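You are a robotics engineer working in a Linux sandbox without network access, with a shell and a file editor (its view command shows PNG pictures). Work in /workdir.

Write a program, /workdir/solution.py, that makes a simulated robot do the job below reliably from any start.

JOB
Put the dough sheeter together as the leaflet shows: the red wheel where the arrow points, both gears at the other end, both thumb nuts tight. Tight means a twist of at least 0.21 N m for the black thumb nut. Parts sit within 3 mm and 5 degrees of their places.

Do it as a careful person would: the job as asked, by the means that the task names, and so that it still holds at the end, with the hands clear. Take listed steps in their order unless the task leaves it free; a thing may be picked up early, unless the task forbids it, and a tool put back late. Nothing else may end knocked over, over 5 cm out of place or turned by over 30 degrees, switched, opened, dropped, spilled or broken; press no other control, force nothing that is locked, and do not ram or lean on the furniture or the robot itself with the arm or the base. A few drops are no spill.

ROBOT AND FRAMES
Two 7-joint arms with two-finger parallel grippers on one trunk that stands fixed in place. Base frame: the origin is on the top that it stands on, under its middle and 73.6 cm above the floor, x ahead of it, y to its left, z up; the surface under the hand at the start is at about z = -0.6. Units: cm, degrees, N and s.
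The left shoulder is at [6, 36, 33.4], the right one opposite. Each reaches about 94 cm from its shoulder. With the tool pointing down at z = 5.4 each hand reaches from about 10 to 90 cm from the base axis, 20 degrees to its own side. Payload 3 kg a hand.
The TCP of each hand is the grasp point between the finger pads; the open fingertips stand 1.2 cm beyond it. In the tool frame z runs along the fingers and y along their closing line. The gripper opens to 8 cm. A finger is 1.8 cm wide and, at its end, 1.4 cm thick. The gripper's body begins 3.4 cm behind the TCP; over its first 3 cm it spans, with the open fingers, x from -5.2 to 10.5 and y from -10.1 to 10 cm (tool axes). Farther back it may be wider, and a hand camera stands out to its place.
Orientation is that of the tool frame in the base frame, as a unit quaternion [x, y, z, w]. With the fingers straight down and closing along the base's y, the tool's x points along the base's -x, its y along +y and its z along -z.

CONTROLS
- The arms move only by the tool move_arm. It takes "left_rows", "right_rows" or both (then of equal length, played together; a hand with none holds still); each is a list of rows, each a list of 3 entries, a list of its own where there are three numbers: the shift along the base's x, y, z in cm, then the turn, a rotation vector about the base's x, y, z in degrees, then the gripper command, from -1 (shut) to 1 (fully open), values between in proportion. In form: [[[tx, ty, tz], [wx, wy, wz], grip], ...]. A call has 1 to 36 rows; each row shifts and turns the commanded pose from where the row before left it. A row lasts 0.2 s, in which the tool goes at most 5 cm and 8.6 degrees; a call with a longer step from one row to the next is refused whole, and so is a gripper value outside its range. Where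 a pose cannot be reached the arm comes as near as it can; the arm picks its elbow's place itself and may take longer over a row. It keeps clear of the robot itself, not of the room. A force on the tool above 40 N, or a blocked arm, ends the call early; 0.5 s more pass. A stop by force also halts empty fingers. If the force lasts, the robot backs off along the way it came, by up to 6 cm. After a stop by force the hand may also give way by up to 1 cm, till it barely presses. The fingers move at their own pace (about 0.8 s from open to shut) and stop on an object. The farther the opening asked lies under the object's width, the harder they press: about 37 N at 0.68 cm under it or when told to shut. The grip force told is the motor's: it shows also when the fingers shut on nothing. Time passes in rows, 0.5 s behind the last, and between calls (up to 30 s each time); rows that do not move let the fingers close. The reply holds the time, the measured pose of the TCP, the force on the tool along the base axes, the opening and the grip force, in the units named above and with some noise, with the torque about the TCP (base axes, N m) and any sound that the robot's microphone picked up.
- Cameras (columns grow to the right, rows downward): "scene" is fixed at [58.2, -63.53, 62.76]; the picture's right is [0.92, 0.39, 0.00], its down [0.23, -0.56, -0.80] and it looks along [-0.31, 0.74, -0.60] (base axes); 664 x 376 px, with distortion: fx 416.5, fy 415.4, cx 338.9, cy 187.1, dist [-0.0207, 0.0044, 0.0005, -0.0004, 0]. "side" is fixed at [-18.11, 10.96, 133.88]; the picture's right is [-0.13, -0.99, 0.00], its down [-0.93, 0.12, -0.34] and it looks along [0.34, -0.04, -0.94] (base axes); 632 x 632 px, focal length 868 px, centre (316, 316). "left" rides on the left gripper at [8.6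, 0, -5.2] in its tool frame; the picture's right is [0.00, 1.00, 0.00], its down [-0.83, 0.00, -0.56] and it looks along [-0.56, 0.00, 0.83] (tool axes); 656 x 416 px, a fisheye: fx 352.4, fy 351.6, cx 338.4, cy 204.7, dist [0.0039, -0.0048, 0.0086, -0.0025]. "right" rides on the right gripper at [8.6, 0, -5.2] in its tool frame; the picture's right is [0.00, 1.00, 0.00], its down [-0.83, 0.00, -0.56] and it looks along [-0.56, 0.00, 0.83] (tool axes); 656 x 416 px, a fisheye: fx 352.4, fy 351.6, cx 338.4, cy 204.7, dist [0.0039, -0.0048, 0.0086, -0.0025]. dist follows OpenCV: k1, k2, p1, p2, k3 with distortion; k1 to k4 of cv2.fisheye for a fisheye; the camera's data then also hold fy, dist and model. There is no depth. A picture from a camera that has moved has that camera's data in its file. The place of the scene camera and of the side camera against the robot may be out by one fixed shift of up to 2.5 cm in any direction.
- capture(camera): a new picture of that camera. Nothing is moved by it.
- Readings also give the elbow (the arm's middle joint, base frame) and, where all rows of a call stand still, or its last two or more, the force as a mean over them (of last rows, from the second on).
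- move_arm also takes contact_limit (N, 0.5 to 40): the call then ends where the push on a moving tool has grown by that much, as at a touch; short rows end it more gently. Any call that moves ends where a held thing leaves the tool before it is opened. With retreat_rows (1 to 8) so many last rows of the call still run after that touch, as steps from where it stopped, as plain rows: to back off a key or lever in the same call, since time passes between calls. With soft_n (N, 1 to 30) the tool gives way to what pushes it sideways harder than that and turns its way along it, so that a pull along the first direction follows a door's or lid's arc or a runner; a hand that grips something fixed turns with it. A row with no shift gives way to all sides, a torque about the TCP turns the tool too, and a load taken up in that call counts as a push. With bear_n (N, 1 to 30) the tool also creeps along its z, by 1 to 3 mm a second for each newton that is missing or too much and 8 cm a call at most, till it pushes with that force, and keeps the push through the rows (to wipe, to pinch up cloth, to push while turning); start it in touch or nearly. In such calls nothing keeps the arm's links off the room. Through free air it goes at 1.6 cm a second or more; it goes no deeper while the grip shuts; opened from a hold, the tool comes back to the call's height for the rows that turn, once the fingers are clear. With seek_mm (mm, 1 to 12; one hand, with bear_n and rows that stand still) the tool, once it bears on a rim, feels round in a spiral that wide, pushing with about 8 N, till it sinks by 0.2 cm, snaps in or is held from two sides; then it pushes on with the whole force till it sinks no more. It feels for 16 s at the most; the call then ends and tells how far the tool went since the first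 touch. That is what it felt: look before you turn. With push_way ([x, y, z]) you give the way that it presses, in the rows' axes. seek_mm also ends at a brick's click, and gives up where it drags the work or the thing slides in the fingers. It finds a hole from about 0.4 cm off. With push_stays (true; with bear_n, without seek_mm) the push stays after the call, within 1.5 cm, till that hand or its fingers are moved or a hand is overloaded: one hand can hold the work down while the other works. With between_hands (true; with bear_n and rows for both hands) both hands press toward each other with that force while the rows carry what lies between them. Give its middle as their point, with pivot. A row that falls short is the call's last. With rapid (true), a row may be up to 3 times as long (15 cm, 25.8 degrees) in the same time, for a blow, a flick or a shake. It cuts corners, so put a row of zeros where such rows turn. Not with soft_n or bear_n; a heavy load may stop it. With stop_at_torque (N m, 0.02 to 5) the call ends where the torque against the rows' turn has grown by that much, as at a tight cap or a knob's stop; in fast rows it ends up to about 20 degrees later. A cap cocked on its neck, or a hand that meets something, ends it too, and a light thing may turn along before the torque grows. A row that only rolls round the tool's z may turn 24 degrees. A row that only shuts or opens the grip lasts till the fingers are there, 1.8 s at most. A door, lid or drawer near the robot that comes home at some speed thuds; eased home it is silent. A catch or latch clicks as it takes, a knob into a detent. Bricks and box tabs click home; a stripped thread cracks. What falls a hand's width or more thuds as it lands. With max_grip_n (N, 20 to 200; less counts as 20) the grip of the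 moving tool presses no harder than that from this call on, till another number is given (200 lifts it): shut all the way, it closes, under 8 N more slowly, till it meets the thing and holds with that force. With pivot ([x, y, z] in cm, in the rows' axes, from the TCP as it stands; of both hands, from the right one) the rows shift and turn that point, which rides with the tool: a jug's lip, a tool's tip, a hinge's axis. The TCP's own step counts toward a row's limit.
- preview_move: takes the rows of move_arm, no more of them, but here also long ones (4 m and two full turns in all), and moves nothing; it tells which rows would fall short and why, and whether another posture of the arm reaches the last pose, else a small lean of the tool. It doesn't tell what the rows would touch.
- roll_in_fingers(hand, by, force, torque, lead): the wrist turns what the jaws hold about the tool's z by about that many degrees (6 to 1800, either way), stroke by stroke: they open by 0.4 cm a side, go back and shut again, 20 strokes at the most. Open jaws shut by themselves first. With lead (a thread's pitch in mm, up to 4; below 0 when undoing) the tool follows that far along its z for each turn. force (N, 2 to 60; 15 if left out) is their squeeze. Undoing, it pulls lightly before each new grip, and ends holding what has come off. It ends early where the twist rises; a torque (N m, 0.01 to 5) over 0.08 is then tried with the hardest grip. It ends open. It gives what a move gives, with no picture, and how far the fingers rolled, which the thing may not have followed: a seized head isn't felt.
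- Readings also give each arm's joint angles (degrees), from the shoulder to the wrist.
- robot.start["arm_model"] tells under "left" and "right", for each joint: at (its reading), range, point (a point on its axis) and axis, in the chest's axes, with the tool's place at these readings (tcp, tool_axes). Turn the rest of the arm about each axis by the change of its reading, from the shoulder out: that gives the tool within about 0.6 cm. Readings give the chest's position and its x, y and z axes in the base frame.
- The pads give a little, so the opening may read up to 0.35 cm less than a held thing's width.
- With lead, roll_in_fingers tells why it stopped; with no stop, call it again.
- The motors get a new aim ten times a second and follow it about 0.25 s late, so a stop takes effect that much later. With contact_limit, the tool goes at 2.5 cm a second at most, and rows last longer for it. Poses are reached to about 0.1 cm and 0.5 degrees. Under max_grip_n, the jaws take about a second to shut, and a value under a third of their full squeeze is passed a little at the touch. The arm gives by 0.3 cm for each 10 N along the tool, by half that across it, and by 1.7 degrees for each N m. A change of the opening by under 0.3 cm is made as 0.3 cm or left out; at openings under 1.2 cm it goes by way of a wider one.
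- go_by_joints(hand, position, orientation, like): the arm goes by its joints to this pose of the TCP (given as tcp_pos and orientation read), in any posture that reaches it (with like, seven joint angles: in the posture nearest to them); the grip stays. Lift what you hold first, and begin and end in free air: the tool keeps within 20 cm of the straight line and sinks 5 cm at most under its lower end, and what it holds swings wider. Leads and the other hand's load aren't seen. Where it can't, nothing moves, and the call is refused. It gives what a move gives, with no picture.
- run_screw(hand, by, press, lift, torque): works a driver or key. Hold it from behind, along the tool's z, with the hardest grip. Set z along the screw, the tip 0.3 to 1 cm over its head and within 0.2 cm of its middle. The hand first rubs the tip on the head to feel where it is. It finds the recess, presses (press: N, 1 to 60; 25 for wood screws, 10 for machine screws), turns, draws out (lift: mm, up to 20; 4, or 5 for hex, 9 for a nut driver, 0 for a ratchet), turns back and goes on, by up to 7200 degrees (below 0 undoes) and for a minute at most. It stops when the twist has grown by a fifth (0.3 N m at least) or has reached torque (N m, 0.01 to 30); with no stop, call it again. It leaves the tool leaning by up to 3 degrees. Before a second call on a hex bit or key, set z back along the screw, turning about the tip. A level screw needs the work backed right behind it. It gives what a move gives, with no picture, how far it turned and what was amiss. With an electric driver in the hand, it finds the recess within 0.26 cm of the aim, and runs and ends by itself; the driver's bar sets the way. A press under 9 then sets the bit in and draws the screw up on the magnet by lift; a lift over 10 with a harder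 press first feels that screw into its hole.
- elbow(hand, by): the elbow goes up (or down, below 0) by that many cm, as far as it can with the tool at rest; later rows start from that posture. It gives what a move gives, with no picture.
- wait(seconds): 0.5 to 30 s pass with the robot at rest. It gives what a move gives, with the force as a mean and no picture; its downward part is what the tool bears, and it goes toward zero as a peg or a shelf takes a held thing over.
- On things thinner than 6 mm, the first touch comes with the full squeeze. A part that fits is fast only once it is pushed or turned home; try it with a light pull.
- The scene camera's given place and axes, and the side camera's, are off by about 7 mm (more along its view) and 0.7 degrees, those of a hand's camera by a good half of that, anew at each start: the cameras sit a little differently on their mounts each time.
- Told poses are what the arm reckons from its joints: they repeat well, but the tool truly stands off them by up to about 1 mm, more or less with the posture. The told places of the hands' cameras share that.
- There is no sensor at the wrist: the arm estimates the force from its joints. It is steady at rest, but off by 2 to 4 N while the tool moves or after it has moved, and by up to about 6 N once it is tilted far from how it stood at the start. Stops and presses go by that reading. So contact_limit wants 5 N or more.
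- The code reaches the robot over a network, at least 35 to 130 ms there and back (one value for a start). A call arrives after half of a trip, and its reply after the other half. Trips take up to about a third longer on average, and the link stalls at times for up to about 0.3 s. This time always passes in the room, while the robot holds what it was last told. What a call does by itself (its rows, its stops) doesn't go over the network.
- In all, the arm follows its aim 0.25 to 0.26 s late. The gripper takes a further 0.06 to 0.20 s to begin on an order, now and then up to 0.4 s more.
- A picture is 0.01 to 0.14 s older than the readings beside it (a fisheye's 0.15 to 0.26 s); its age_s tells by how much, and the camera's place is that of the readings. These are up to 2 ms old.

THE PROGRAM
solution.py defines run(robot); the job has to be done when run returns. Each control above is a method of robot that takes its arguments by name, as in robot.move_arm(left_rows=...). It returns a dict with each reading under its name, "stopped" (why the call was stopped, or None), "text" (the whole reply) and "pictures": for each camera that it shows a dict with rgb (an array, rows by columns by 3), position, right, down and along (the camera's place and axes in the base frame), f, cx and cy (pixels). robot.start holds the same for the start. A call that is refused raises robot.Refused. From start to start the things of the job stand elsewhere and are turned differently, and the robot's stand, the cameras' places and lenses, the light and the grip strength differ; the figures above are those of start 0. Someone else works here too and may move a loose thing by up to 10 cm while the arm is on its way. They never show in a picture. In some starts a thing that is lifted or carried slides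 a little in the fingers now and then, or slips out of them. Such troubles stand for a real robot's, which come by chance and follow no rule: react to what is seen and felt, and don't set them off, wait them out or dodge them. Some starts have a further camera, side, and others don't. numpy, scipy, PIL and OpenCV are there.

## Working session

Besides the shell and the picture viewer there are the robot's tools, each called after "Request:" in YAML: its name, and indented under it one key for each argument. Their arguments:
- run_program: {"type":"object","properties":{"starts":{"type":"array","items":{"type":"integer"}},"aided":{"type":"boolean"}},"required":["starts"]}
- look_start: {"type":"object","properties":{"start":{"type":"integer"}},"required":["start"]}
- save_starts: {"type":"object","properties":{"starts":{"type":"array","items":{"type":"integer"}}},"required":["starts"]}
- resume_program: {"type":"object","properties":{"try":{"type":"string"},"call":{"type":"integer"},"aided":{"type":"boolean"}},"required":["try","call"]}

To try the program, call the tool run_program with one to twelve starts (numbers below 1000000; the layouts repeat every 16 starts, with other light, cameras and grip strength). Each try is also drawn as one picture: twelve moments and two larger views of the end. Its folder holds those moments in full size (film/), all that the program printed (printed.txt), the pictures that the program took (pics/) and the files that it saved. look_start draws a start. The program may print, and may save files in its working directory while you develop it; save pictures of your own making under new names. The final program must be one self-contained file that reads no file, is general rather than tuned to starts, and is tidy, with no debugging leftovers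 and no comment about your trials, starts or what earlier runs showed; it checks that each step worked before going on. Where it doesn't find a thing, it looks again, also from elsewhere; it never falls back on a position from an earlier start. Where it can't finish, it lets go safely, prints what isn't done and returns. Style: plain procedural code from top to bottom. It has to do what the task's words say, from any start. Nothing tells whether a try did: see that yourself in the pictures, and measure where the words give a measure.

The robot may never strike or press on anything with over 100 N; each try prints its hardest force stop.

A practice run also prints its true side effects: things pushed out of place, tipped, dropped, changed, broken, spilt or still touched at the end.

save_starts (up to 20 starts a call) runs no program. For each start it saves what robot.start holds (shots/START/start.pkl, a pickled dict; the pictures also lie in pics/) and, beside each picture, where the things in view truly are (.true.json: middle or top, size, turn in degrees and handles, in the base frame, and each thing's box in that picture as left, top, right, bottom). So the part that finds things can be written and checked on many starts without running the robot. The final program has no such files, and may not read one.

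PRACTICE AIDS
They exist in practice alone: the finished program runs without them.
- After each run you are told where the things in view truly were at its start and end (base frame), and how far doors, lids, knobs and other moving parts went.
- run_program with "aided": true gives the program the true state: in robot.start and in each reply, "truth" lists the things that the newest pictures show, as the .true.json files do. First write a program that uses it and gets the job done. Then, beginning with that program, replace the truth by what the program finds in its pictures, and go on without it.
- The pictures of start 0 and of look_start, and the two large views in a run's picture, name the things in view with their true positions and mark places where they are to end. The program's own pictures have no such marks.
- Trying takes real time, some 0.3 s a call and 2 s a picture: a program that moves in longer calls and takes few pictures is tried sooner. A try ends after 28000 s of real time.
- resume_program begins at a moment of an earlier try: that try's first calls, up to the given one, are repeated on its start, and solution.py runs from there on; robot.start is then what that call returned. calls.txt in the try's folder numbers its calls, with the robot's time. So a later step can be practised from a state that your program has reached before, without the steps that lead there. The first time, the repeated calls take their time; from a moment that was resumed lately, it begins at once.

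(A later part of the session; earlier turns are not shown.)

```bash
cd /workdir && cat src/e_motion.py src/f_find.py
```

```text
# ---------------------------------------------------------------- clearances

WAY_MARGIN = 2.0
JOINT_WEIGHTS = np.array([1, 1, 1, 1, 0.6, 0.6, 0.3])
PARKED = np.array([0, -25, 0, 110, 0, 80, 0.0])


def make_thing(kind, at, scale, shape=None):
    return {'kind': kind, 'model': shape or MODELS[kind], 'pose': at, 'scale': scale, 'placed': False, 'tries': 0}


def model_points(shape):
    if 'points' not in shape:
        solids = np.r_[shape['solids'], WHEEL_SWEEP] if shape is MODELS['wheel roller'] else shape['solids']
        shape['points'] = surface_points(solids, shape['spacing'] * 1.2)
    return shape['points']


def thing_points(thing, at=None):
    return apply(thing['pose'] if at is None else at, model_points(thing['model']) * thing['scale'])


def thinned(points, spacing):
    return points[np.unique(np.round(points / spacing), axis=0, return_index=True)[1]]


def group_points(group, spacing):
    return thinned(np.concatenate([apply(at, surface_points(solids, spacing)) for at, solids in group]), spacing / 2)


def tool_now(job, hand):
    reply = job['reply']
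    return pose(reply[hand + '_tcp_pos'], Rotation.from_quat(reply[hand + '_orientation']).as_matrix())


def joints_now(job, hand):
    return np.array(job['reply'][hand + '_joint angles'], float)


def opening_now(job, hand):
    return job['reply'][hand + '_gripper_width']


def held_by(job, hand):
    return job['held'] if job['held'] and job['held']['hand'] == hand else None


def hand_cover(job, hand):
    """Coarse points on a hand and on what it holds, in the tool's axes."""
    points = [job['hand points'], surface_points(finger_solids(opening_now(job, hand)), 2.5)]
    held = held_by(job, hand)
    if held:
        points.append(thinned(thing_points(held['thing'], held['seat']), 1.2))
    return np.concatenate(points)


def lying_things(job, without=()):
    gone = [*without, job['held']['thing']] if job['held'] else without
    return [thing for thing in job['things'] if not any(thing is other for other in gone)]


def surroundings(job, hand, without=()):
    """Points on all that an arm has to keep clear of."""
    other = OTHER[hand]
    arm = job['arms'][other]
    middles = sphere_middles(arm, *link_motions(arm, joints_now(job, other)[None]))[0]
    ball = unit(surface_points(np.array([box((0, 0, 0), (1, 1, 1))], float), 0.7))
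    points = np.concatenate([job['robot points'], apply(tool_now(job, other), hand_cover(job, other)),
                             (middles[:, None] + arm['radius'][:, None, None] * ball).reshape(-1, 3)]
                            + [thing_points(thing) for thing in lying_things(job, without)])
    return {'points': points, 'tree': cKDTree(points, balanced_tree=False), 'cover': hand_cover(job, hand),
            'arm': job['arms'][hand]}


def wall_room(job, points):
    """How far points are from the table and the walls."""
    return (job['bounds'][:, 3] - points @ job['bounds'][:, :3].T).min(-1)


def arm_room(job, hand, joints, scene, with_hand=True):
    """For rows of joint angles, the least gap to the surroundings and to the arm's own foot."""
    arm = job['arms'][hand]
    turns, shifts = link_motions(arm, joints)
    middles, radii, link = sphere_middles(arm, turns, shifts), arm['radius'], arm['link']
    gaps = np.minimum(scene['tree'].query(middles[:, link > 0], distance_upper_bound=14)[0],
                      wall_room(job, middles[:, link > 0])) - radii[link > 0]
    tools = tool_poses(arm, turns, shifts)
    cover = scene['cover'] @ tools[:, :3, :3].transpose(0, 2, 1) + tools[:, None, :3, 3]
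    room = np.minimum(gaps.min(1), 6)
    for row in range(len(joints)):
        wrist = cdist(middles[row, link >= 4], middles[row, link <= 1]) - radii[link >= 4, None] - radii[link <= 1]
        own = cdist(cover[row], middles[row, link <= 3]) - radii[link <= 3]
        room[row] = min(room[row], wrist.min() + 1, own.min())
    if with_hand:
        gaps = np.minimum(scene['tree'].query(cover, distance_upper_bound=7)[0] - 0.6, wall_room(job, cover))
        room = np.minimum(room, gaps.min(1))
    return room


def make_gauge(group, low, high):
    """A table of the distances to a group of solids, in steps of a millimetre."""
    lines = [np.arange(first, last, 0.1) for first, last in zip(low, high)]
    layers = []
    for x in lines[0]:
        points = np.stack(np.meshgrid(x, lines[1], lines[2], indexing='ij'), -1).reshape(-1, 3)
        layers.append(np.min([inside_distance(solids, apply(inverse(at), points)) for at, solids in group], 0))
    return np.float32(low), np.array(layers, np.float32).reshape([len(line) for line in lines])


def read_gauge(gauge, x, y, z):
    low, table = gauge
    index = 0
    for values, first, size in zip((x, y, z), low, table.shape):
        index = index * size + np.clip((values - first) * 10 + 0.5, 0, size - 1).astype(np.int32)
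    return table.ravel()[index]


def hand_room(job, points, tools, openings):
    """For each tool pose and opening, the least gap between the hand and the points, up to a centimetre."""
    tools, gaps = np.float32(tools), []
    points, halves = np.float32(points).T, np.broadcast_to(np.float32(openings) / 2, len(tools))
    for first in range(0, len(tools), 16):
        part = slice(first, first + 16)
        x, y, z = (tools[part, :3, :3].transpose(0, 2, 1) @ (points - tools[part, :3, 3:])).transpose(1, 0, 2)
        y = np.abs(y)
        row, column = np.nonzero((x > -6.2) & (x < 12) & (y < 11.4) & (z > -20) & (z < 2.2))
        x, y, z = x[row, column], y[row, column], z[row, column]
        least = np.ones(len(halves[part]), np.float32)
        np.minimum.at(least, row, np.minimum(read_gauge(job['body gauge'], x, y, z),
                                             read_gauge(job['finger gauge'], x, y - halves[part][row], z)))
        gaps.append(least)
    return np.concatenate(gaps)


# ---------------------------------------------------------------- moving

def take_reply(job, hand, reply, aim=None):
    """Keeps a move's readings and the pose that the arm now aims at; tells whether it went through."""
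    job['reply'] = reply
    now = tool_now(job, hand)
    aim = now if aim is None else aim
    through = not reply['stopped'] and distance(now, aim) < 0.7 and angle_between(now, aim) < 3
    debug_move(job, hand, through, aim)
    job['aim'][hand] = aim if through else now
    held = held_by(job, hand)
    if held:
        held['thing']['pose'] = now @ held['seat']
        if opening_now(job, hand) < 0.45 * held['opening']:
            raise InterruptedError('the ' + held['thing']['kind'] + ' slipped out of the fingers')
    return through


def rows_to(job, hand, targets, step=4.0):
    rows, last = [], job['aim'][hand]
    for target in targets:
        for stage in between(last, target, step):
            swing = rotation_vector(stage[:3, :3] @ last[:3, :3].T)
            rows.append([(stage[:3, 3] - last[:3, 3]).tolist(), swing.tolist(), job['grip'][hand]])
            last = stage
    return rows


def glide(job, hand, *targets, step=4.0, **options):
    """Moves the tool in straight lines; tells whether it got there."""
    rows = rows_to(job, hand, targets, step)
    for first in range(0, len(rows), 36):
        part, aim = rows[first:first + 36], job['aim'][hand]
        for shift, swing, _ in part:
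            aim = pose(aim[:3, 3] + shift, nudge(np.r_[shift, swing])[:3, :3] @ aim[:3, :3])
        if not take_reply(job, hand, job['robot'].move_arm(**{hand + '_rows': part}, **options), aim):
            return False
    return True


def set_opening(job, hand, opening, **options):
    job['grip'][hand] = float(np.clip(opening / 4 - 1, -1, 1))
    glide(job, hand, job['aim'][hand], **options)


def follow(arm, joints, targets):
    """The postures that an arm takes along a straight way of its tool, or None."""
    way = []
    for target in targets:
        joints, reached = solve_joints(arm, [joints], target, 8)
        joints = joints[0]
        if not reached[0] or limit_room(arm, joints) < 1:
            return None
        way.append(joints)
    return np.array(way)


def tool_at(arm, joints):
    return tool_poses(arm, *link_motions(arm, np.array([joints], float)))[0]


def raised(arm, joints, height, inward):
    """A posture with the tool higher up and drawn in from the room's edges."""
    at = tool_at(arm, joints)
    target = shifted(at, Z * max(4, height - at[2, 3]) + np.clip([35, 0, 0] - at[:3, 3], -inward, inward) * (1, 1, 0))
    return solve_joints(arm, [joints], target, 12)[0][0]


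def way_is_clear(job, hand, stations, scene):
    """Checks a way that runs straight in the joints from station to station."""
    way = np.concatenate([np.linspace(first, second, 2 + int((np.abs(second - first) * JOINT_WEIGHTS).max() / 2))
                          for first, second in zip(stations, stations[1:])])
    gone = np.r_[0, np.cumsum((np.abs(np.diff(way, axis=0)) * JOINT_WEIGHTS).max(1))]
    first, last = arm_room(job, hand, way[[0, -1]], scene)
    need = np.minimum(WAY_MARGIN, np.minimum(first + 0.08 * gone, last + 0.08 * (gone[-1] - gone))) - 0.2
    return all((arm_room(job, hand, way[part::4], scene) >= need[part::4]).all() for part in range(min(4, len(way))))


def routes(job, hand, goal):
    """Ways to a posture, the plain ones first."""
    arm, start = job['arms'][hand], joints_now(job, hand)
    yield [start, goal]
    for height, inward in ((22, 0), (28, 4), (34, 0), (44, 4)):
        up, over = raised(arm, start, height, inward), raised(arm, goal, height, inward)
        yield [start, up, goal]
        yield [start, over, goal]
        yield [start, up, over, goal]
    for spread in np.linspace(0, 40, 60):
        up, over = (raised(arm, joints, job['chance'].uniform(15, 40), job['chance'].choice((0, 4))) for joints in (start, goal))
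        middle = np.r_[20, -20, 0, 120, 0, 60, (start[6] + goal[6]) / 2] + job['chance'].normal(0, 1, 7) * spread
        yield [start, up, np.clip(middle, *(arm['range'] + (5, -5)).T), over, goal]


def travel(job, hand, goal, scene):
    """Takes an arm through free air to a posture; tells whether it got there."""
    arm = job['arms'][hand]
    for stations in routes(job, hand, goal):
        if not way_is_clear(job, hand, stations, scene):
            continue
        for first, second in zip(stations, stations[1:]):
            hops = 1 + int((np.abs(second - first) * JOINT_WEIGHTS).max() / 60)
            for joints in np.linspace(first, second, hops + 1)[1:]:
                target = tool_at(arm, joints)
                try:
                    reply = job['robot'].go_by_joints(
                        hand=hand, position=target[:3, 3].tolist(), like=joints.tolist(),
                        orientation=Rotation.from_matrix(target[:3, :3]).as_quat().tolist())
                except job['robot'].Refused:
                    debug('refused', hand, joints, _sys.exc_info()[1])
                    return False
                if not take_reply(job, hand, reply, target):
                    return False
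        return True
    debug('no route', hand, joints_now(job, hand), goal)
    return False


def park(job, hand):
    if np.abs(joints_now(job, hand) - PARKED).max() < 12:
        return True
    return any(travel(job, hand, PARKED, surroundings(job, hand)) for _ in range(2))


def take_turn(job, hand):
    """Only one arm works at a time; the other waits high above its own side."""
    if not park(job, OTHER[hand]):
        raise RuntimeError('the ' + OTHER[hand] + ' arm finds no way out')


def posture_cost(arm, joints, near):
    return ((np.abs(joints - near) * JOINT_WEIGHTS).sum(-1) * 0.3 + np.abs(joints[..., [2, 4]]).sum(-1) * 0.3
            + np.maximum(0, 15 - limit_room(arm, joints)) * 4)


def clear_postures(job, hand, targets, scene, margin, with_hand=True, count=3):
    """The handiest postures with room that put the tool at one of the targets, with the target's index."""
    arm = job['arms'][hand]
    joints, which = postures(arm, targets)
    cost = posture_cost(arm, joints, joints_now(job, hand))
    order = np.argsort(np.where(limit_room(arm, joints) > 3, cost, np.inf))[:np.sum(limit_room(arm, joints) > 3)]
    found = []
    for first in range(0, len(order), 12):
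        part = order[first:first + 12]
        room = arm_room(job, hand, joints[part], scene, with_hand)
        found += [(cost[row] + 12 * max(0, 4 - gap), row) for row, gap in zip(part, room) if gap > margin]
        if len(found) >= count:
            break
    return [(joints[row], which[row]) for _, row in sorted(found)[:count]]


# ---------------------------------------------------------------- looking

def take_view(job, hand):
    picture = job['robot'].capture(camera=hand)['pictures'][hand]
    view = make_view(picture, hand, job['told mounts'][hand], opening_now(job, hand))
    keep_view(job, view, picture)
    return view


def camera_of(job, view):
    return view['tool'] @ job['mounts'][view['hand']]


def look_from(job, hand, eye, target, scene, steepest=70):
    """Takes a picture of a target from a place, if the arm can get its camera there."""
    along = unit(np.asarray(target, float) - eye)
    right = unit(np.cross(along, Z + 0.001 * X))
    straight = pose(eye, np.c_[right, np.cross(along, right), along])
    targets = np.array([straight @ pose(axes=turn(Z, roll)) @ inverse(job['mounts'][hand]) for roll in range(0, 360, 30)])
    covers = scene['cover'][::3] @ targets[:, :3, :3].transpose(0, 2, 1) + targets[:, None, :3, 3]
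    room = np.minimum(scene['tree'].query(covers, distance_upper_bound=4)[0], wall_room(job, covers)).min(1)
    targets = targets[(room > WAY_MARGIN) & (targets[:, 2, 2] < -np.cos(np.radians(steepest)))]
    if len(targets):
        for joints, _ in clear_postures(job, hand, targets, scene, WAY_MARGIN, count=2):
            if travel(job, hand, joints, scene):
                return take_view(job, hand)
    return None


# ---------------------------------------------------------------- colours seen from above

CELL = 0.25
GRID = np.stack(np.meshgrid(np.arange(-10, 85, CELL), np.arange(-75, 90, CELL), indexing='ij'), -1)


def tints(rgb):
    """Redness, yellowness and lightness."""
    red, green, blue = np.moveaxis(np.log(rgb.astype(np.float32) + 6), -1, 0)
    return np.stack([red - green, (red + green) / 2 - blue, (red + green + blue) / 3], -1)


def set_white(job, hand):
    """The grey fingers give a camera's colour cast, and the table the tint of the wood."""
    views = [view for view in job['views'] if view['hand'] == hand]
    fingers = surface_points(finger_solids(views[0]['opening']), 0.3)
    pixels = project(views[0]['lens'], apply(inverse(job['mounts'][hand]), fingers[fingers[:, 2] < -0.5]))
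    pixels = pixels[None, pixels[:, 1] < views[0]['rgb'].shape[0] - 4]
    white = np.median([tints(sample(view['rgb'], pixels))[0] for view in views], (0, 1)) * (1, 1, 0)
    seen = np.concatenate([tints(view['rgb'][::8, ::8]).reshape(-1, 3) for view in views]) - white
    job['white'][hand], job['wood'][hand] = white, np.median(seen[(seen[:, 1] > 0.1) & (seen[:, 0] > 0)], 0)


def ramp(values, low, high):
    return np.clip((values - low) / (high - low), 0, 1)


def colour_share(job, view, colour):
    """For each pixel, how well it matches a colour."""
    if 'tints' not in view:
        view['tints'] = np.moveaxis(tints(cv2.blur(view['rgb'], (3, 3))) - job['white'][view['hand']], -1, 0)
    red, yellow, light = view['tints']
    wood = job['wood'][view['hand']]
    grey = ramp(yellow, 0.75 * wood[1], 0.35 * wood[1]) * ramp(np.abs(red - 0.01), 0.14, 0.07)
    return {'green': lambda: ramp(red, -0.06, -0.16),
            'red': lambda: ramp(red, 0.4, 0.65),
            'brass': lambda: ramp(yellow - wood[1], 0.15, 0.45) * ramp(red, 0.7, 0.5),
            'white': lambda: grey * ramp(light - wood[2], -0.15, 0.25),
            'black': lambda: grey * ramp(light - wood[2], 0.45, 0.1) * ramp(yellow, -0.2, -0.1),
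            'steel': lambda: grey,
            'grain': lambda: np.clip(light - cv2.GaussianBlur(light, (0, 0), 4), -0.04, 0.04),
            'wood': lambda: ramp(yellow + red, 0, 1.2 * (wood[0] + wood[1]))}[colour]()


def blot(mask, view, points):
    """Blanks the outline of points given in the camera's axes."""
    points = points[points[:, 2] > 0.3 * np.linalg.norm(points, axis=1)]
    if len(points):
        cv2.fillConvexPoly(mask, cv2.convexHull(project(view['lens'], points).astype(np.int32)), 0)


def clear_pixels(job, view, things):
    """Where a picture shows neither the robot nor one of the things."""
    mask = np.ones(view['rgb'].shape[:2], np.float32)
    mask[[0, -1]] = mask[:, [0, -1]] = 0
    back = inverse(camera_of(job, view))
    groups = [(view['tool'], finger_solids(view['opening']), 1)] + [(view['tool'] @ at, solids, 1) for at, solids in HAND_BODY[:1]]
    groups += [(at, solids[solids[:, 3] + solids[:, 6] > 1], 1) for at, solids in ROBOT_FIXED]
    groups += [(thing['pose'], thing['model']['solids'][thing['kind'] == 'frame':], thing['scale']) for thing in things]
    for at, solids, scale in groups:
        for solid in solids[solids[:, 0] != HOLE]:
            blot(mask, view, apply(back @ at, scale * solid_hull(solid)))
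    return cv2.erode(mask, np.ones((5, 5), np.uint8))


def solid_hull(solid):
    angle = np.linspace(0, 2 * np.pi, 16, endpoint=False)
    ring = np.c_[np.cos(angle), np.sin(angle)]
    ring = ring / np.abs(ring).max(1, keepdims=True) if solid[0] == BOX else ring
    spots = np.concatenate([np.c_[ring, np.full(16, end)] for end in (-1, 0, 1)])
    return solid[1:4] + solid[4:7] * np.roll(spots, 1 if solid[0] == ROD_X else 0, 1)


def from_above(job, views, colours, height, things):
    """Maps of the colours on a level plane, from all views that see it past the things."""
    cells = np.dstack([GRID[::4, ::4], np.full(GRID[::4, ::4].shape[:2], height)])
    rows, columns = (np.indices(GRID.shape[:2]) / 4).astype(np.float32)
    total, weights = 0, 0.02
    for view in views:
        points = apply(inverse(camera_of(job, view)), cells)
        span = np.linalg.norm(points, axis=-1)
        worth = (30 / np.maximum(span, 30)) ** 2 * ((camera_of(job, view)[2, 3] - height) / span) ** 3
        coarse = np.dstack([project(view['lens'], points), worth]).astype(np.float32)
        fine = cv2.remap(coarse, columns, rows, cv2.INTER_LINEAR, borderMode=cv2.BORDER_REPLICATE)
        weight = sample(clear_pixels(job, view, things), fine) * fine[..., 2]
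        total = total + np.array([sample(colour_share(job, view, colour), fine) for colour in colours]) * weight
        weights = weights + weight
    return dict(zip(colours, total / weights))


def map_peaks(maps, patches, yaws, count, apart, region=True):
    """The best places for a pattern of patches: (colour, x, half length, half width, weight of the rim) each."""
    reach = int(max(abs(x) + length + width for _, x, length, width, _ in patches) / CELL) + 6
    spots = np.moveaxis(np.indices((2 * reach + 1,) * 2) - reach, 0, -1) * CELL
    scores = []
    for yaw in yaws:
        local, kernels = spots @ turn(Z, yaw)[:2, :2], {}
        for colour, x, length, width, rim_weight in patches:
            out = (np.abs(local - (x, 0)) - (length, width)).max(-1)
            inside, rim = out < 0, (out > 0.4) & (out < 1.4)
            kernels[colour] = kernels.get(colour, 0) + inside / inside.sum() - rim_weight * rim / rim.sum()
        scores.append(sum(cv2.filter2D(maps[colour], -1, kernels[colour]) for colour in kernels) / len(patches))
    best, which = np.max(scores, 0) * region, np.argmax(scores, 0)
    peaks = []
    for _ in range(count):
        cell = np.unravel_index(best.argmax(), best.shape)
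        peaks.append((best[cell], GRID[cell], yaws[which[cell]]))
        best[np.linalg.norm(GRID - GRID[cell], axis=-1) < apart] = -1
    return peaks


# ---------------------------------------------------------------- fitting things to pictures

def edge_maps(view):
    """How near each pixel is to a colour step, for eight directions of the step."""
    if 'edges' not in view:
        across, down = (cv2.Sobel(view['image'], -1, *order) / 4 for order in ((1, 0), (0, 1)))
        xx, yy, xy = (across * across).sum(-1), (down * down).sum(-1), (across * down).sum(-1)
        slope = np.sqrt(xx + yy)
        strength = np.clip((slope - view['grain']) / (slope + 4 * view['grain']), 0, 1)
        doubled = np.arctan2(2 * xy, xx - yy)
        layers = [strength * np.maximum(np.cos(doubled - index * np.pi / 4), 0) ** 2 for index in range(8)]
        view['edges'] = np.array([255 * cv2.GaussianBlur(cv2.dilate(layer, np.ones((3, 3), np.uint8)), (0, 0), 1.2)
                                  for layer in layers], np.uint8)
    return view['edges']


def screens_in(job, view, things):
    """What may hide a thing in a view: the fingers and the given things."""
    back = inverse(camera_of(job, view))
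    return ([(finger_solids(view['opening']) + np.r_[0, 0, 0, 0, 0.15, 0.15, 0.15, 0, 0], back @ view['tool'], 1)]
            + [(thing['model']['solids'], back @ thing['pose'], thing['scale']) for thing in things])


def screening(job, view, thing):
    """The known things that lie near the line of sight to a thing."""
    eye = camera_of(job, view)[:3, 3]
    line = np.linspace(eye, thing['pose'][:3, 3], 30)
    size = np.linalg.norm(model_points(thing['model']), axis=1).max() + 1
    return [other for other in job['things'] if other is not thing and other['kind'] != 'board' and
            inside_distance(other['model']['solids'], apply(inverse(other['pose']), line) / other['scale']).min() < size]


def best_views(job, views, thing, count):
    """The views that show most of a thing, from differing sides."""
    worth, ways = [], []
    for view in views:
        camera = camera_of(job, view)
        way = camera[:3, 3] - thing['pose'][:3, 3]
        screens = screens_in(job, view, screening(job, view, thing))
        seen = visible_edges(view, thing['model'], inverse(camera) @ thing['pose'], thing['scale'], screens)
        worth.append(len(seen['points']) ** 2 / max(np.linalg.norm(way), 18))
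        ways.append(unit(way))
    worth, ways, chosen = np.array(worth), np.array(ways), []
    floor = 0.06 * worth.max()
    while len(chosen) < count and worth.max() > floor:
        chosen.append(worth.argmax())
        worth *= np.clip(np.linalg.norm(ways - ways[chosen[-1]], axis=1) * 2 + 0.3, 0, 1)
        worth[chosen] = 0
    return [views[index] for index in chosen]


def best_poses(job, views, thing, poses, span, count):
    """Of the poses, each shifted within a span, those whose outlines lie best on the pictures' edges."""
    shifts = np.stack(np.meshgrid(*[np.linspace(-half, half, 2 * int(np.ceil(half / 0.25)) + 1) for half in span]),
                      -1).reshape(-1, 3)
    total, samples = np.zeros((len(poses), len(shifts))), np.full((len(poses), 1), 10.0)
    for view in views:
        back, maps = inverse(camera_of(job, view)), edge_maps(view)
        screens = screens_in(job, view, screening(job, view, thing))
        for index, at in enumerate(poses):
            edges = visible_edges(view, thing['model'], back @ at, thing['scale'], screens)
            some = slice(None, None, 1 + len(edges['points']) // 120)
            points = apply(back @ at, edges['points'][some] * thing['scale'])
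            pixels, normal = edges['pixels'][some], edges['normal'][some]
            slope = np.stack([project(view['lens'], points + way) - pixels for way in back[:3, :3].T], -1)
            column, row = np.moveaxis(np.rint(pixels[..., None] + slope @ shifts.T).astype(int), 1, 0)
            layer = np.rint(np.arctan2(normal[:, 1], normal[:, 0]) * 8 / np.pi).astype(int) % 8
            total[index] += maps[layer[:, None], row.clip(0, maps.shape[1] - 1), column.clip(0, maps.shape[2] - 1)].sum(0)
            samples[index] += len(points)
    score = total / samples
    return [shifted(poses[index], shifts[score[index].argmax()]) for index in np.argsort(-score.max(1))[:count]]


def fit_thing(job, views, thing, at, spread=(1, 1, 1, 15, 15, 15), reaches=(6, 4, 3, 2), about=None):
    """A thing's pose that fits the views, from a first guess, and the share of its edges that were found.

    spread tells how far the guess may be off along and about the axes of the pose about, or the base's.
    """
    about = pose(at[:3, 3]) if about is None else about
    backs, rest = [inverse(camera_of(job, view)) @ about for view in views], inverse(about) @ at
    sights = [(view, thing['model'], screens_in(job, view, screening(job, view, thing))) for view in views]
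    values, share, _ = fit_edges(sights, lambda six: [(back @ nudge(six) @ rest, thing['scale']) for back in backs],
                                 np.zeros(6), spread, reaches)
    return about @ nudge(values) @ rest, share


def calibrate(job, views, reaches):
    """Fits the frame's pose and size, and how the cameras truly sit on the hands."""
    frame = job['frame']
    start = frame['pose']
    told = job['told mounts']
    before = [np.r_[off[:3, 3], rotation_vector(off[:3, :3])]
              for off in (inverse(told[hand]) @ job['mounts'][hand] for hand in HANDS)]

    def unpack(values):
        mounts = {hand: told[hand] @ nudge(before[side] + values[7 + 6 * side:13 + 6 * side])
                  for side, hand in enumerate(HANDS)}
        return start @ nudge(values[:6]), frame['scale'] + values[6] / 10, mounts

    def place(values):
        at, scale, mounts = unpack(values)
        return [(inverse(view['tool'] @ mounts[view['hand']]) @ at, scale) for view in views]

    sights = [(view, frame['model'], screens_in(job, view, [])) for view in views]
    spread = [1, 1, 1, 0.1, 0.1, 3, 0.4] + [0.15, 0.15, 0.3, 0.3, 0.3, 0.3] * 2
    values, share, _ = fit_edges(sights, place, np.zeros(19), spread, reaches)
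    frame['pose'], frame['scale'], job['mounts'] = unpack(values)
    return share
```

```bash
cd /workdir && cat src/g_room.py src/h_parts.py src/i_sight.py
```

```text
# ---------------------------------------------------------------- the frame and the room

def find_frame(job):
    """Finds the frame in the first pictures; tells whether its edges fit."""
    views, best = job['views'], (0, None, None, None)
    green = from_above(job, views, ['green'], 0.4, [])
    (_, place, yaw), = map_peaks(green, [('green', 0, 9.5, 8, 0.5)], range(-180, 0, 6), 1, 10)
    frame = job['frame'] = make_thing('frame', pose((*place, -0.4), turn(Z, yaw)), 1.0)
    job['things'] = [frame]
    near = best_views(job, views, frame, 12)
    poses = [frame['pose'] @ pose(axes=turn(Z, quarter + off)) for quarter in (0, 90) for off in range(-9, 10, 3)]
    for scale in (0.94, 1.0, 1.06, 0.88, 1.12):
        frame['scale'], job['mounts'] = scale, dict(job['told mounts'])
        frame['pose'], = best_poses(job, near[:6], frame, poses, (2, 2, 0.75), 1)
        share = calibrate(job, near, (12, 8, 5, 4, 3, 2))
        if share > best[0]:
            best = share, frame['pose'], frame['scale'], job['mounts']
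        if share > 0.48:
            break
    _, frame['pose'], frame['scale'], job['mounts'] = best
    return best[0] > 0.36


def table_height(job):
    return job['frame']['pose'][2, 3]


def on_table(job, margin):
    """Which cells of the maps lie within the walls."""
    return (job['bounds'][1:, 3] - GRID @ job['bounds'][1:, :2].T).min(-1) > margin


def find_walls(job, wood):
    """Takes each edge of the table, but the robot's own, for a wall."""
    bounds = [[0, 0, -1, -table_height(job)]]
    for bearing, nearest in ((0, 62), (90, 40), (-90, 40)):
        best = 0, None, None
        for angle in bearing + np.arange(-15, 15.1, 0.5):
            normal = turn(Z, angle)[:, 0]
            offsets = np.maximum(GRID @ normal[:2], 0).ravel()
            profile = np.bincount((offsets / CELL).astype(int), wood.ravel())
            step = np.convolve(profile, np.r_[-np.ones(6), np.ones(6)], 'same')
            step[:int(nearest / CELL)] = step[-20:] = 0
            if step.max() > best[0]:
                best = step.max(), normal, step.argmax() * CELL
        bounds.append([*best[1], max(best[2], 36 * abs(best[1][1]) + 15)])
    job['bounds'] = np.array(bounds)


def find_leaflet(job, wood):
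    """The leaflet hides the wood behind the frame and leans away from the robot."""
    bare = (1 - wood) * on_table(job, 1) * (GRID[..., 0] > job['frame']['pose'][0, 3] + 8)
    best = 0, None
    patches = [('bare', 4, 4, 20.5, 0.4), ('wood', -2, 1.5, 20.5, 0)]
    for _, place, yaw in map_peaks({'bare': bare, 'wood': wood}, patches, range(-30, 31, 3), 4, 3):
        for scale in (0.96, 1.0, 1.04):
            poses = [pose((*place, table_height(job)), turn(Z, yaw + off - 90) @ turn(X, LEAFLET_LEAN))
                     @ pose((0, 15.3 * scale, 0)) for off in range(-6, 7, 2)]
            sheet = make_thing('leaflet', poses[3], scale, SHEET)
            views = best_views(job, job['views'], sheet, 6)
            at, share = fit_thing(job, views, sheet, best_poses(job, views, sheet, poses, (3, 4, 0), 1)[0],
                                  (1, 1, 1, 0.1, 0.1, 2), (8, 5, 3))
            if share > best[0]:
                best = share, make_thing('leaflet', at, scale, LEAFLET)
        if best[0] > 0.5:
            break
    job['things'].append(best[1])
    return best[0]


def footprint(thing, margin):
    """Which cells of the maps lie under a thing's bounding box."""
    points = thing_points(thing, pose(axes=turn(Z, -heading(thing['pose'][:3, 0])) @ thing['pose'][:3, :3]))[:, :2]
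    local = (GRID - thing['pose'][:2, 3]) @ turn(Z, heading(thing['pose'][:3, 0]))[:2, :2]
    return ((local > points.min(0) - margin) & (local < points.max(0) + margin)).all(-1)


def stripe_map(job):
    """Where the table bears the boldly striped wood of the parts board and the roller rest."""
    grain = from_above(job, job['views'], ['grain'], table_height(job) + 1, job['things'])['grain']
    across, down = cv2.Sobel(grain, -1, 1, 0), cv2.Sobel(grain, -1, 0, 1)
    xx, yy, xy = (cv2.GaussianBlur(square, (0, 0), 1.5) for square in (across * across, down * down, across * down))
    bold = np.sqrt(np.hypot(xx - yy, 2 * xy))
    usual = np.median(bold[on_table(job, 2) & (bold > 0.002)])
    return cv2.medianBlur(ramp(bold, 1.3 * usual, 2.6 * usual).astype(np.float32), 5)


def striped_patch(job, stripes, region):
    """The pose and half sizes of the largest striped rectangle in a region."""
    (_, place, _), = map_peaks({'stripes': stripes}, [('stripes', 0, 8, 8, 0)], [0], 1, 1, region)
    steps, best = np.arange(-20, 20, CELL), (-np.inf, None, None)
    spots = np.stack(np.meshgrid(steps, steps, indexing='ij'), -1)
    for yaw in np.arange(0, 90, 1.5):
        cells = (place + spots @ turn(Z, yaw)[:2, :2].T - GRID[0, 0]) / CELL
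        local, spans = sample(stripes * region, cells[..., ::-1]) - 0.36, [slice(50, 110)] * 2
        for axis in (0, 1, 0, 1):
            sums = np.r_[0, np.cumsum((local[:, spans[1]] if axis == 0 else local[spans[0]].T).sum(1))]
            first, last = np.indices((len(sums),) * 2)
            gain = np.where(np.abs((last - first) * CELL - 20) < 6, sums[last] - sums[first], -np.inf)
            spans[axis] = slice(*np.unravel_index(gain.argmax(), gain.shape))
        low, high = (steps[0] + CELL * (np.array(ends) - 0.5) for ends in zip(*[(span.start, span.stop) for span in spans]))
        at = pose((*place, table_height(job)), turn(Z, yaw)) @ pose((*(low + high) / 2, 0))
        best = max(best, (gain.max(), at, (high - low) / 2 - 0.4), key=lambda trial: trial[0])
    return best[1:]


def find_stands(job):
    """Finds the roller rest by its forks, under a roller or in a striped patch; the other patch is the board."""
    stripes = stripe_map(job)
    filled, region, seeds = stripes.copy(), on_table(job, 0) & ~footprint(job['frame'], 0), []
    for thing in job['things']:
        if thing['kind'] in KINDS and thing_points(thing)[:, 2].min() > table_height(job) + 0.6:
            filled[footprint(thing, 0.5) & (stripes < 0.6)] = 0.6
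            if 'roller' in thing['kind']:
                under = pose((*thing['pose'][:2, 3], table_height(job)), turn(Z, heading(thing['pose'][:3, 0])))
                seeds += [under @ pose((0, a * 4.56, 0)) for a in SIGNS]
    at, half = striped_patch(job, filled, region)
    seeds += [at, striped_patch(job, filled, region & ~footprint(make_thing('board', at, 1.0, parts_board(*half)), 1))[0]]
    rest, fits = make_thing('rest', at, job['frame']['scale']), []
    for rest['pose'] in seeds:
        views = best_views(job, job['views'], rest, 6)
        poses = [rest['pose'] @ pose(axes=turn(Z, quarter + off)) for quarter in (0, 90) for off in range(-9, 10, 3)]
        guess, = best_poses(job, views[:4], rest, poses, (3, 3, 0), 1)
        fits.append(fit_thing(job, views, rest, guess, (1, 1, 0.1, 0.1, 0.1, 3)))
    rest['pose'] = max(fits, key=lambda fit: fit[1])[0]
    at, half = striped_patch(job, filled, region & ~footprint(rest, 1))
    boards = [make_thing('board', at @ pose(axes=turn(Z, 90 * quarter)), 1.0,
                         parts_board(*np.maximum(np.roll(half, quarter) + (0.6, -0.1), 10))) for quarter in range(4)]

    def stripes_on_rails(board):
        points = thing_points(board)
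        cells = (points[points[:, 2] > table_height(job) + 1.5, :2] - GRID[0, 0]) / CELL
        return sample(stripes, cells[None, :, ::-1]).mean()

    job['things'] += [rest, min(boards, key=stripes_on_rails)]


# ---------------------------------------------------------------- finding the loose parts

def leanings(tilts, count):
    return [turn(turn(Z, 360 * index / count)[:, 0], tilt) for tilt in tilts for index in range(count if tilt % 180 else 1)]


def spun(axes, yaws):
    return [turn(Z, yaw) @ one for one in axes for yaw in yaws]


# For each kind: how many there are, its colour patches as seen from above and their heights over the table,
# the level of the patches in the model, how far its seeds may be off, and the attitudes it may lie in.
ROLLER_PATCHES = [('steel', 0, 5.5, 1.4, 0.4), ('brass', 7.4, 0.9, 0.7, 0), ('brass', -7.4, 0.9, 0.7, 0)]
ROLLER_ATTITUDES = spun([turn(Y, pitch) for pitch in range(-20, 21, 5)], (-4, 0, 4))
KINDS = {
    'wheel roller': {'count': 1, 'seeds': 3, 'sure': 0.36, 'patches': ROLLER_PATCHES + [('red', 9.3, 0.5, 2.4, 0)] * 2, 'heights': (3, 5),
                     'level': 0, 'span': (1, 1, 1.25), 'yaws': range(0, 360, 6), 'attitudes': ROLLER_ATTITUDES},
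    'plain roller': {'count': 1, 'seeds': 3, 'sure': 0.36, 'patches': ROLLER_PATCHES + [('white', -9.1, 0.4, 1.6, 0)], 'heights': (2.5, 5),
                     'level': 0, 'span': (1, 1, 1.25), 'yaws': range(0, 360, 6), 'attitudes': ROLLER_ATTITUDES},
    'bridge': {'count': 1, 'seeds': 4, 'sure': 0.48, 'patches': [('green', 0, 8, 2.5, 0.5)], 'heights': (1, 2.5), 'level': 0.5,
               'span': (1, 1, 1.25), 'yaws': range(0, 180, 6),
               'attitudes': spun(leanings((0, 7, 14), 8) + [turn(X, roll) for roll in (90, 140, 220, 270)], (-2, 2))},
    'plate': {'count': 2, 'seeds': 8, 'sure': 0.48, 'patches': [('white', 0, 5, 2.4, 0.7)], 'heights': (1,), 'level': 0.5,
              'span': (0.75, 0.75, 1.25), 'yaws': range(0, 180, 6),
              'attitudes': spun(leanings((0, 10), 8) + [turn(X, roll) for roll in (90, 180, 270)], (-2, 2))},
    'block': {'count': 4, 'seeds': 12, 'sure': 0.45, 'patches': [('brass', 0, 0.7, 0.7, 0.7)], 'heights': (1.7,), 'level': 0,
              'span': (0.5, 0.5, 0.75), 'yaws': [0],
              'attitudes': spun([np.eye(3), turn(X, 90), turn(Y, 90)], range(0, 180, 15))
              + spun(leanings((28,), 6), range(0, 180, 20))},
    'nut': {'count': 2, 'seeds': 30, 'sure': 0.48, 'patches': [('black', 0, 1.0, 1.0, 0.8)], 'heights': (1.7,), 'level': 0.2,
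            'span': (0.5, 0.5, 0.75), 'yaws': [0], 'attitudes': leanings((0, 22, 45, 90, 140, 180), 10)},
}


def colour_match(job, views, thing, at):
    """How well the pictures show a thing's colours at a pose; None where they don't show the place."""
    found = []
    for view in views:
        seen = inverse(camera_of(job, view)) @ at
        screens = screens_in(job, view, screening(job, view, thing))
        for colour, x, length, width, _ in KINDS[thing['kind']]['patches']:
            spots = [(x + a * length, b * width, KINDS[thing['kind']]['level']) for a in (-0.8, -0.3, 0.3, 0.8) for b in (-0.7, 0.7)]
            points = apply(seen, np.array(spots) * thing['scale'])
            pixels = project(view['lens'], points)
            good = (points[:, 2] > 1) & (pixels > 2).all(1) & (pixels < np.array(view['rgb'].shape[1::-1]) - 3).all(1)
            for solids, screen_seen, scale in screens:
                back = inverse(screen_seen)
                good &= ~hidden(solids, back[:3, 3] / scale, apply(back, points) / scale)
            found.extend(sample(colour_share(job, view, colour), pixels[None])[0, good])
    return np.mean(found) if len(found) >= 5 else None


def pin_down(job, views, thing, poses, span, tries):
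    """Searches the poses for the one that fits the views; gives the thing that pose, and returns its worth."""
    best = 0, thing['pose']
    for guess in best_poses(job, views[:4], thing, poses, span, tries):
        at, share = fit_thing(job, views, thing, guess)
        sunk = table_height(job) - thing_points(thing, at)[:, 2].min()
        worth = share * np.sqrt(colour_match(job, views, thing, at) or 0) - max(0, sunk - 0.3)
        best = max(best, (worth, at), key=lambda pair: pair[0])
    thing['pose'] = best[1]
    return best[0]


def overlaps(thing, other):
    """Whether a thing's middle lies in or right at another thing."""
    local = apply(inverse(other['pose']), [thing['pose'][:3, 3]]) / other['scale']
    return inside_distance(other['model']['solids'], local)[0] < 0.4


def candidates(job, views, kind, region, wanted):
    """Things of a kind that the views show apart from the known things, the likeliest first."""
    facts, peaks, found = KINDS[kind], [], []
    colours = sorted({patch[0] for patch in facts['patches']})
    for height in facts['heights']:
        maps = from_above(job, views, colours, table_height(job) + height, lying_things(job))
        peaks += [(*peak, height) for peak in map_peaks(maps, facts['patches'], facts['yaws'], facts['seeds'], 3, region)]
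    for strength, place, yaw, height in sorted(peaks, key=lambda peak: -peak[0]):
        sure = [thing for thing in found if thing['worth'] > facts['sure']]
        if len(sure) >= wanted or strength < 0.1:
            break
        at = pose((*place, table_height(job) + height - facts['level']), turn(Z, yaw))
        thing = make_thing(kind, at, job['frame']['scale'])
        near = best_views(job, views, thing, 6)
        if near and not any(overlaps(thing, other) for other in sure):
            poses = [at @ pose(axes=axes) for axes in facts['attitudes']]
            thing['worth'] = pin_down(job, near, thing, poses, facts['span'], 3)
            thing['strength'] = strength
            found.append(thing)
    kept = []
    for thing in sorted(found, key=lambda thing: -thing['worth']):
        if thing['worth'] > 0.25 and not any(overlaps(thing, other) for other in kept + lying_things(job)):
            kept.append(thing)
    return kept


# ---------------------------------------------------------------- close looks

SIDES = np.array([turn(Z, bearing) @ turn(Y, lean)[:, 2] for lean in (12, 34, 50) for bearing in range(0, 360, 30)])
# Where a hand's camera looks from and at to see its half of the table.
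SURVEY = [((42, 14, 42), (30, 6, 0)), ((24, 12, 42), (36, 2, 0)), ((22, 22, 42), (13, 16, 0)),
          ((28, 38, 42), (26, 46, 0)), ((44, 38, 42), (48, 46, 0)), ((44, 22, 42), (56, 24, 0))]


def size_of(thing):
    return np.linalg.norm(model_points(thing['model']), axis=1).max() * thing['scale']


def look_at(job, hand, thing, earlier, span):
    """A picture of a thing from a side that shows it well and differs from the earlier views, or None."""
    scene, points = surroundings(job, hand), thinned(thing_points(thing), size_of(thing) / 2)
    middle = (points.min(0) + points.max(0)) / 2
    eyes, here = middle + span * SIDES, tool_now(job, hand) @ job['mounts'][hand]
    cost = 0.4 * np.linalg.norm(eyes - here[:3, 3], axis=1) + 60 * np.abs(SIDES[:, 2] - 0.83)
    for view in earlier:
        cost += 90 * np.maximum(0, 1.05 - np.linalg.norm(SIDES - unit(camera_of(job, view)[:3, 3] - middle), axis=1))
    others = [other for other in lying_things(job, [thing]) if distance(other['pose'], pose(middle)) < span + size_of(other)]
    for index, eye in enumerate(eyes):
        backs = [(other, inverse(other['pose'])) for other in others]
        cost[index] += 120 * np.mean(np.any([np.zeros(len(points))] + [
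            hidden(other['model']['solids'], apply(back, eye) / other['scale'], apply(back, points + 0.4 * Z) / other['scale'])
            for other, back in backs], 0))
    for steepest, count in ((25, 4), (50, 14), (70, len(eyes))):
        for eye in eyes[np.argsort(cost)[:count]]:
            view = look_from(job, hand, eye, middle, scene, steepest)
            if view:
                return view
    return None


def look_round(job, hand, thing, count, span, earlier=()):
    """The earlier views of a thing and so many more."""
    take_turn(job, hand)
    views = list(earlier)
    for _ in range(count):
        views += filter(None, [look_at(job, hand, thing, views, span)])
    return views


def survey(job, spread=0):
    """Pictures of the whole table from both hands."""
    views = []
    for hand, side in (('right', -1), ('left', 1)):
        take_turn(job, hand)
        scene = surroundings(job, hand)
        for eye, target in SURVEY:
            eye = np.multiply(eye, (1, side, 1)) + job['chance'].uniform(-spread, spread, 3)
            views += filter(None, [look_from(job, hand, eye, np.multiply(target, (1, side, 1)), scene)])
    return views


def level_out(thing):
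    """Turns a roller's z upwards, and takes a part that lies all but flat to lie flat."""
    axes = thing['pose'][:3, :3]
    upright = max([a * axis for axis in axes.T for a in SIGNS], key=lambda way: way[2])
    if 'roller' in thing['kind']:
        across = unit(np.cross(Z, axes[:, 0]))
        axes = np.c_[axes[:, 0], across, np.cross(axes[:, 0], across)]
    elif np.radians(slant(upright)) * size_of(thing) < 0.12:
        axes = turn(np.cross(upright, Z) + 1e-9, slant(upright)) @ axes
    thing['pose'] = pose(thing['pose'][:3, 3], axes)


def forget(job, thing):
    job['things'] = [other for other in job['things'] if other is not thing]


def loose_parts(job, kind=None):
    return [thing for thing in lying_things(job) if thing['kind'] in KINDS and not thing['placed']
            and kind in (None, thing['kind'])]


def search_region(job):
    return on_table(job, 1) & (GRID[..., 0] > -3) & ~footprint(job['leaflet'], 1)


def missing(job, kind):
    return KINDS[kind]['count'] - sum(thing['kind'] == kind for thing in job['things'])


def add_parts(job, views, kind, region, least=0.25):
    """Takes up the missing parts of a kind that the views show in a region."""
    found = candidates(job, views, kind, region, missing(job, kind)) if missing(job, kind) else []
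    for thing in found:
        thing['worth'] -= 0.1 * sum(np.linalg.norm(place - thing['pose'][:3, 3]) < 1.5 for place in job['vain'])
        debug('candidate', kind, thing['pose'][:3, 3], round(thing['worth'], 2), round(slant(thing['pose'][:3, 2])))
    for thing in sorted(found, key=lambda thing: -thing['worth'])[:missing(job, kind)]:
        if thing['worth'] > least:
            level_out(thing)
            job['things'].append(thing)


def look_for(job, kind, place=None):
    """Looks for missing parts: round a place where one was, all over the table, and round the frame."""
    views, wanted, sure = [], missing(job, kind) - 1, 0.9 * KINDS[kind]['sure']
    if place is not None:
        spot = make_thing('spot', pose((*place[:2], table_height(job) + 2)), 1.0, MODELS['block'])
        views += look_round(job, hands_for(job, place)[0], spot, 4, 34)
        add_parts(job, views, kind, search_region(job) & (np.linalg.norm(GRID - place[:2], axis=-1) < 22), sure)
    if missing(job, kind) > wanted:
        views += survey(job, 4)
        add_parts(job, views, kind, search_region(job), sure)
    if missing(job, kind) > wanted:
        for hand in HANDS:
            views += look_round(job, hand, job['frame'], 4, 25)
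        add_parts(job, views, kind, search_region(job), 0.2)


def find_again(job, thing):
    forget(job, thing)
    look_for(job, thing['kind'], thing['pose'][:3, 3])


def inspect(job, thing):
    """Pins a part down from nearby, and sees that its neighbours have not moved; tells whether the part is there."""
    hand, span = hands_for(job, thing['pose'][:3, 3])[0], 21 + size_of(thing) / 2
    views = look_round(job, hand, thing, 2, span) or look_round(job, OTHER[hand], thing, 2, span)
    facts, start = KINDS[thing['kind']], thing['pose']
    poses = [pose(start[:3, 3], axes @ start[:3, :3]) for axes in spun([np.eye(3)], range(-6, 7, 3))]
    worth = pin_down(job, views, thing, poses, (1, 1, 1), 2) if views else 0
    if views and (worth < facts['sure'] + 0.1 or size_of(thing) < 3):
        views = look_round(job, views[0]['hand'], thing, int(worth < facts['sure']), span, views)
        poses = [thing['pose']] + [pose(start[:3, 3], turn(Z, heading(start[:3, 0])) @ axes) for axes in facts['attitudes']]
        worth = pin_down(job, views, thing, poses, (1, 1, 1), 5)
    level_out(thing)
    debug('inspect', thing['kind'], [view['name'] for view in views], round(worth, 2), thing['pose'][:3, 3], thing['pose'][:3, 3] - start[:3, 3], thing['pose'][2, :3])
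    thing['worth'] = worth
    if worth < 0.7 * facts['sure']:
        job['vain'].append(start[:3, 3])
        return False
    for other in neighbours(job, thing, 16):
        match = colour_match(job, views, other, other['pose'])
        debug('  neighbour', other['kind'], other['pose'][:2, 3], match and round(match, 2))
        if match is not None and match < 0.15:
            find_again(job, other)
    return True


def seated(job, hand, thing):
    """Looks whether a part sits at its place. If not, it counts as a loose part where it is seen."""
    goal, views = thing['pose'], []

    def off(at):
        return np.linalg.norm(thing_points(thing, at) - thing_points(thing, goal), axis=1).max()

    for _ in range(2):
        views = look_round(job, hand, thing, 2, 20, views)
        at, share = fit_thing(job, views, thing, goal, (0.15, 0.15, 0.4, 2, 2, 2))
        debug('seated', [view['name'] for view in views], round(share, 2), at[:3, 3] - goal[:3, 3], round(off(at), 2))
        if share > 0.42 and off(at) < 0.3:
            break
    else:
        poses = [pose(goal[:3, 3] + 1.5 * Z, axes @ goal[:3, :3]) for axes in leanings((0, 6, 12), 8)]
        for guess in best_poses(job, views, thing, poses, (0.5, 0.5, 1.75), 4):
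            other, other_share = fit_thing(job, views, thing, guess)
            at, share = max((at, share), (other, other_share - 0.06), key=lambda fit: fit[1])
        debug('seated?', round(share, 2), at[:3, 3] - goal[:3, 3], round(off(at), 2))
    thing['placed'] = share > 0.3 and off(at) < 0.45
    if not thing['placed']:
        thing['pose'] = at
    return thing['placed']


def read_arrow(job, views):
    """How many more views show the red arrow on the frame's base pointing along the frame's x than against it."""
    frame, votes = job['frame'], 0
    spots = np.stack(np.meshgrid(np.arange(-2.2, 2.21, 0.05), np.arange(-0.9, 0.91, 0.05)), -1)
    x, y = np.moveaxis(np.abs(spots[6:-6, 6:-6]), -1, 0)
    arrow = np.where(spots[6:-6, 6:-6, 0] < 0.45, y < 0.17, y < 0.45 * (1.6 - x) / 1.15).astype(np.float32)
    for side in SIGNS:
        points = np.dstack([spots + (0, side * 7.45), np.full(spots.shape[:2], BASE_TOP + 0.05)])
        for view in views:
            seen = inverse(camera_of(job, view)) @ frame['pose']
            if not hidden(frame['model']['solids'], inverse(seen)[:3, 3] / frame['scale'], points[18, ::8]).any():
                red = sample(tints(view['rgb'])[..., 0], project(view['lens'], apply(seen, points * frame['scale'])))
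                back, ahead = (cv2.matchTemplate(red, arrow[:, ::a].copy(), cv2.TM_CCOEFF_NORMED).max() for a in SIGNS)
                debug('arrow', side, round(back, 2), round(ahead, 2))
                votes += ramp(max(back, ahead), 0.6, 0.75) * np.clip((ahead - back) / 0.08, -1, 1)
    return votes
```

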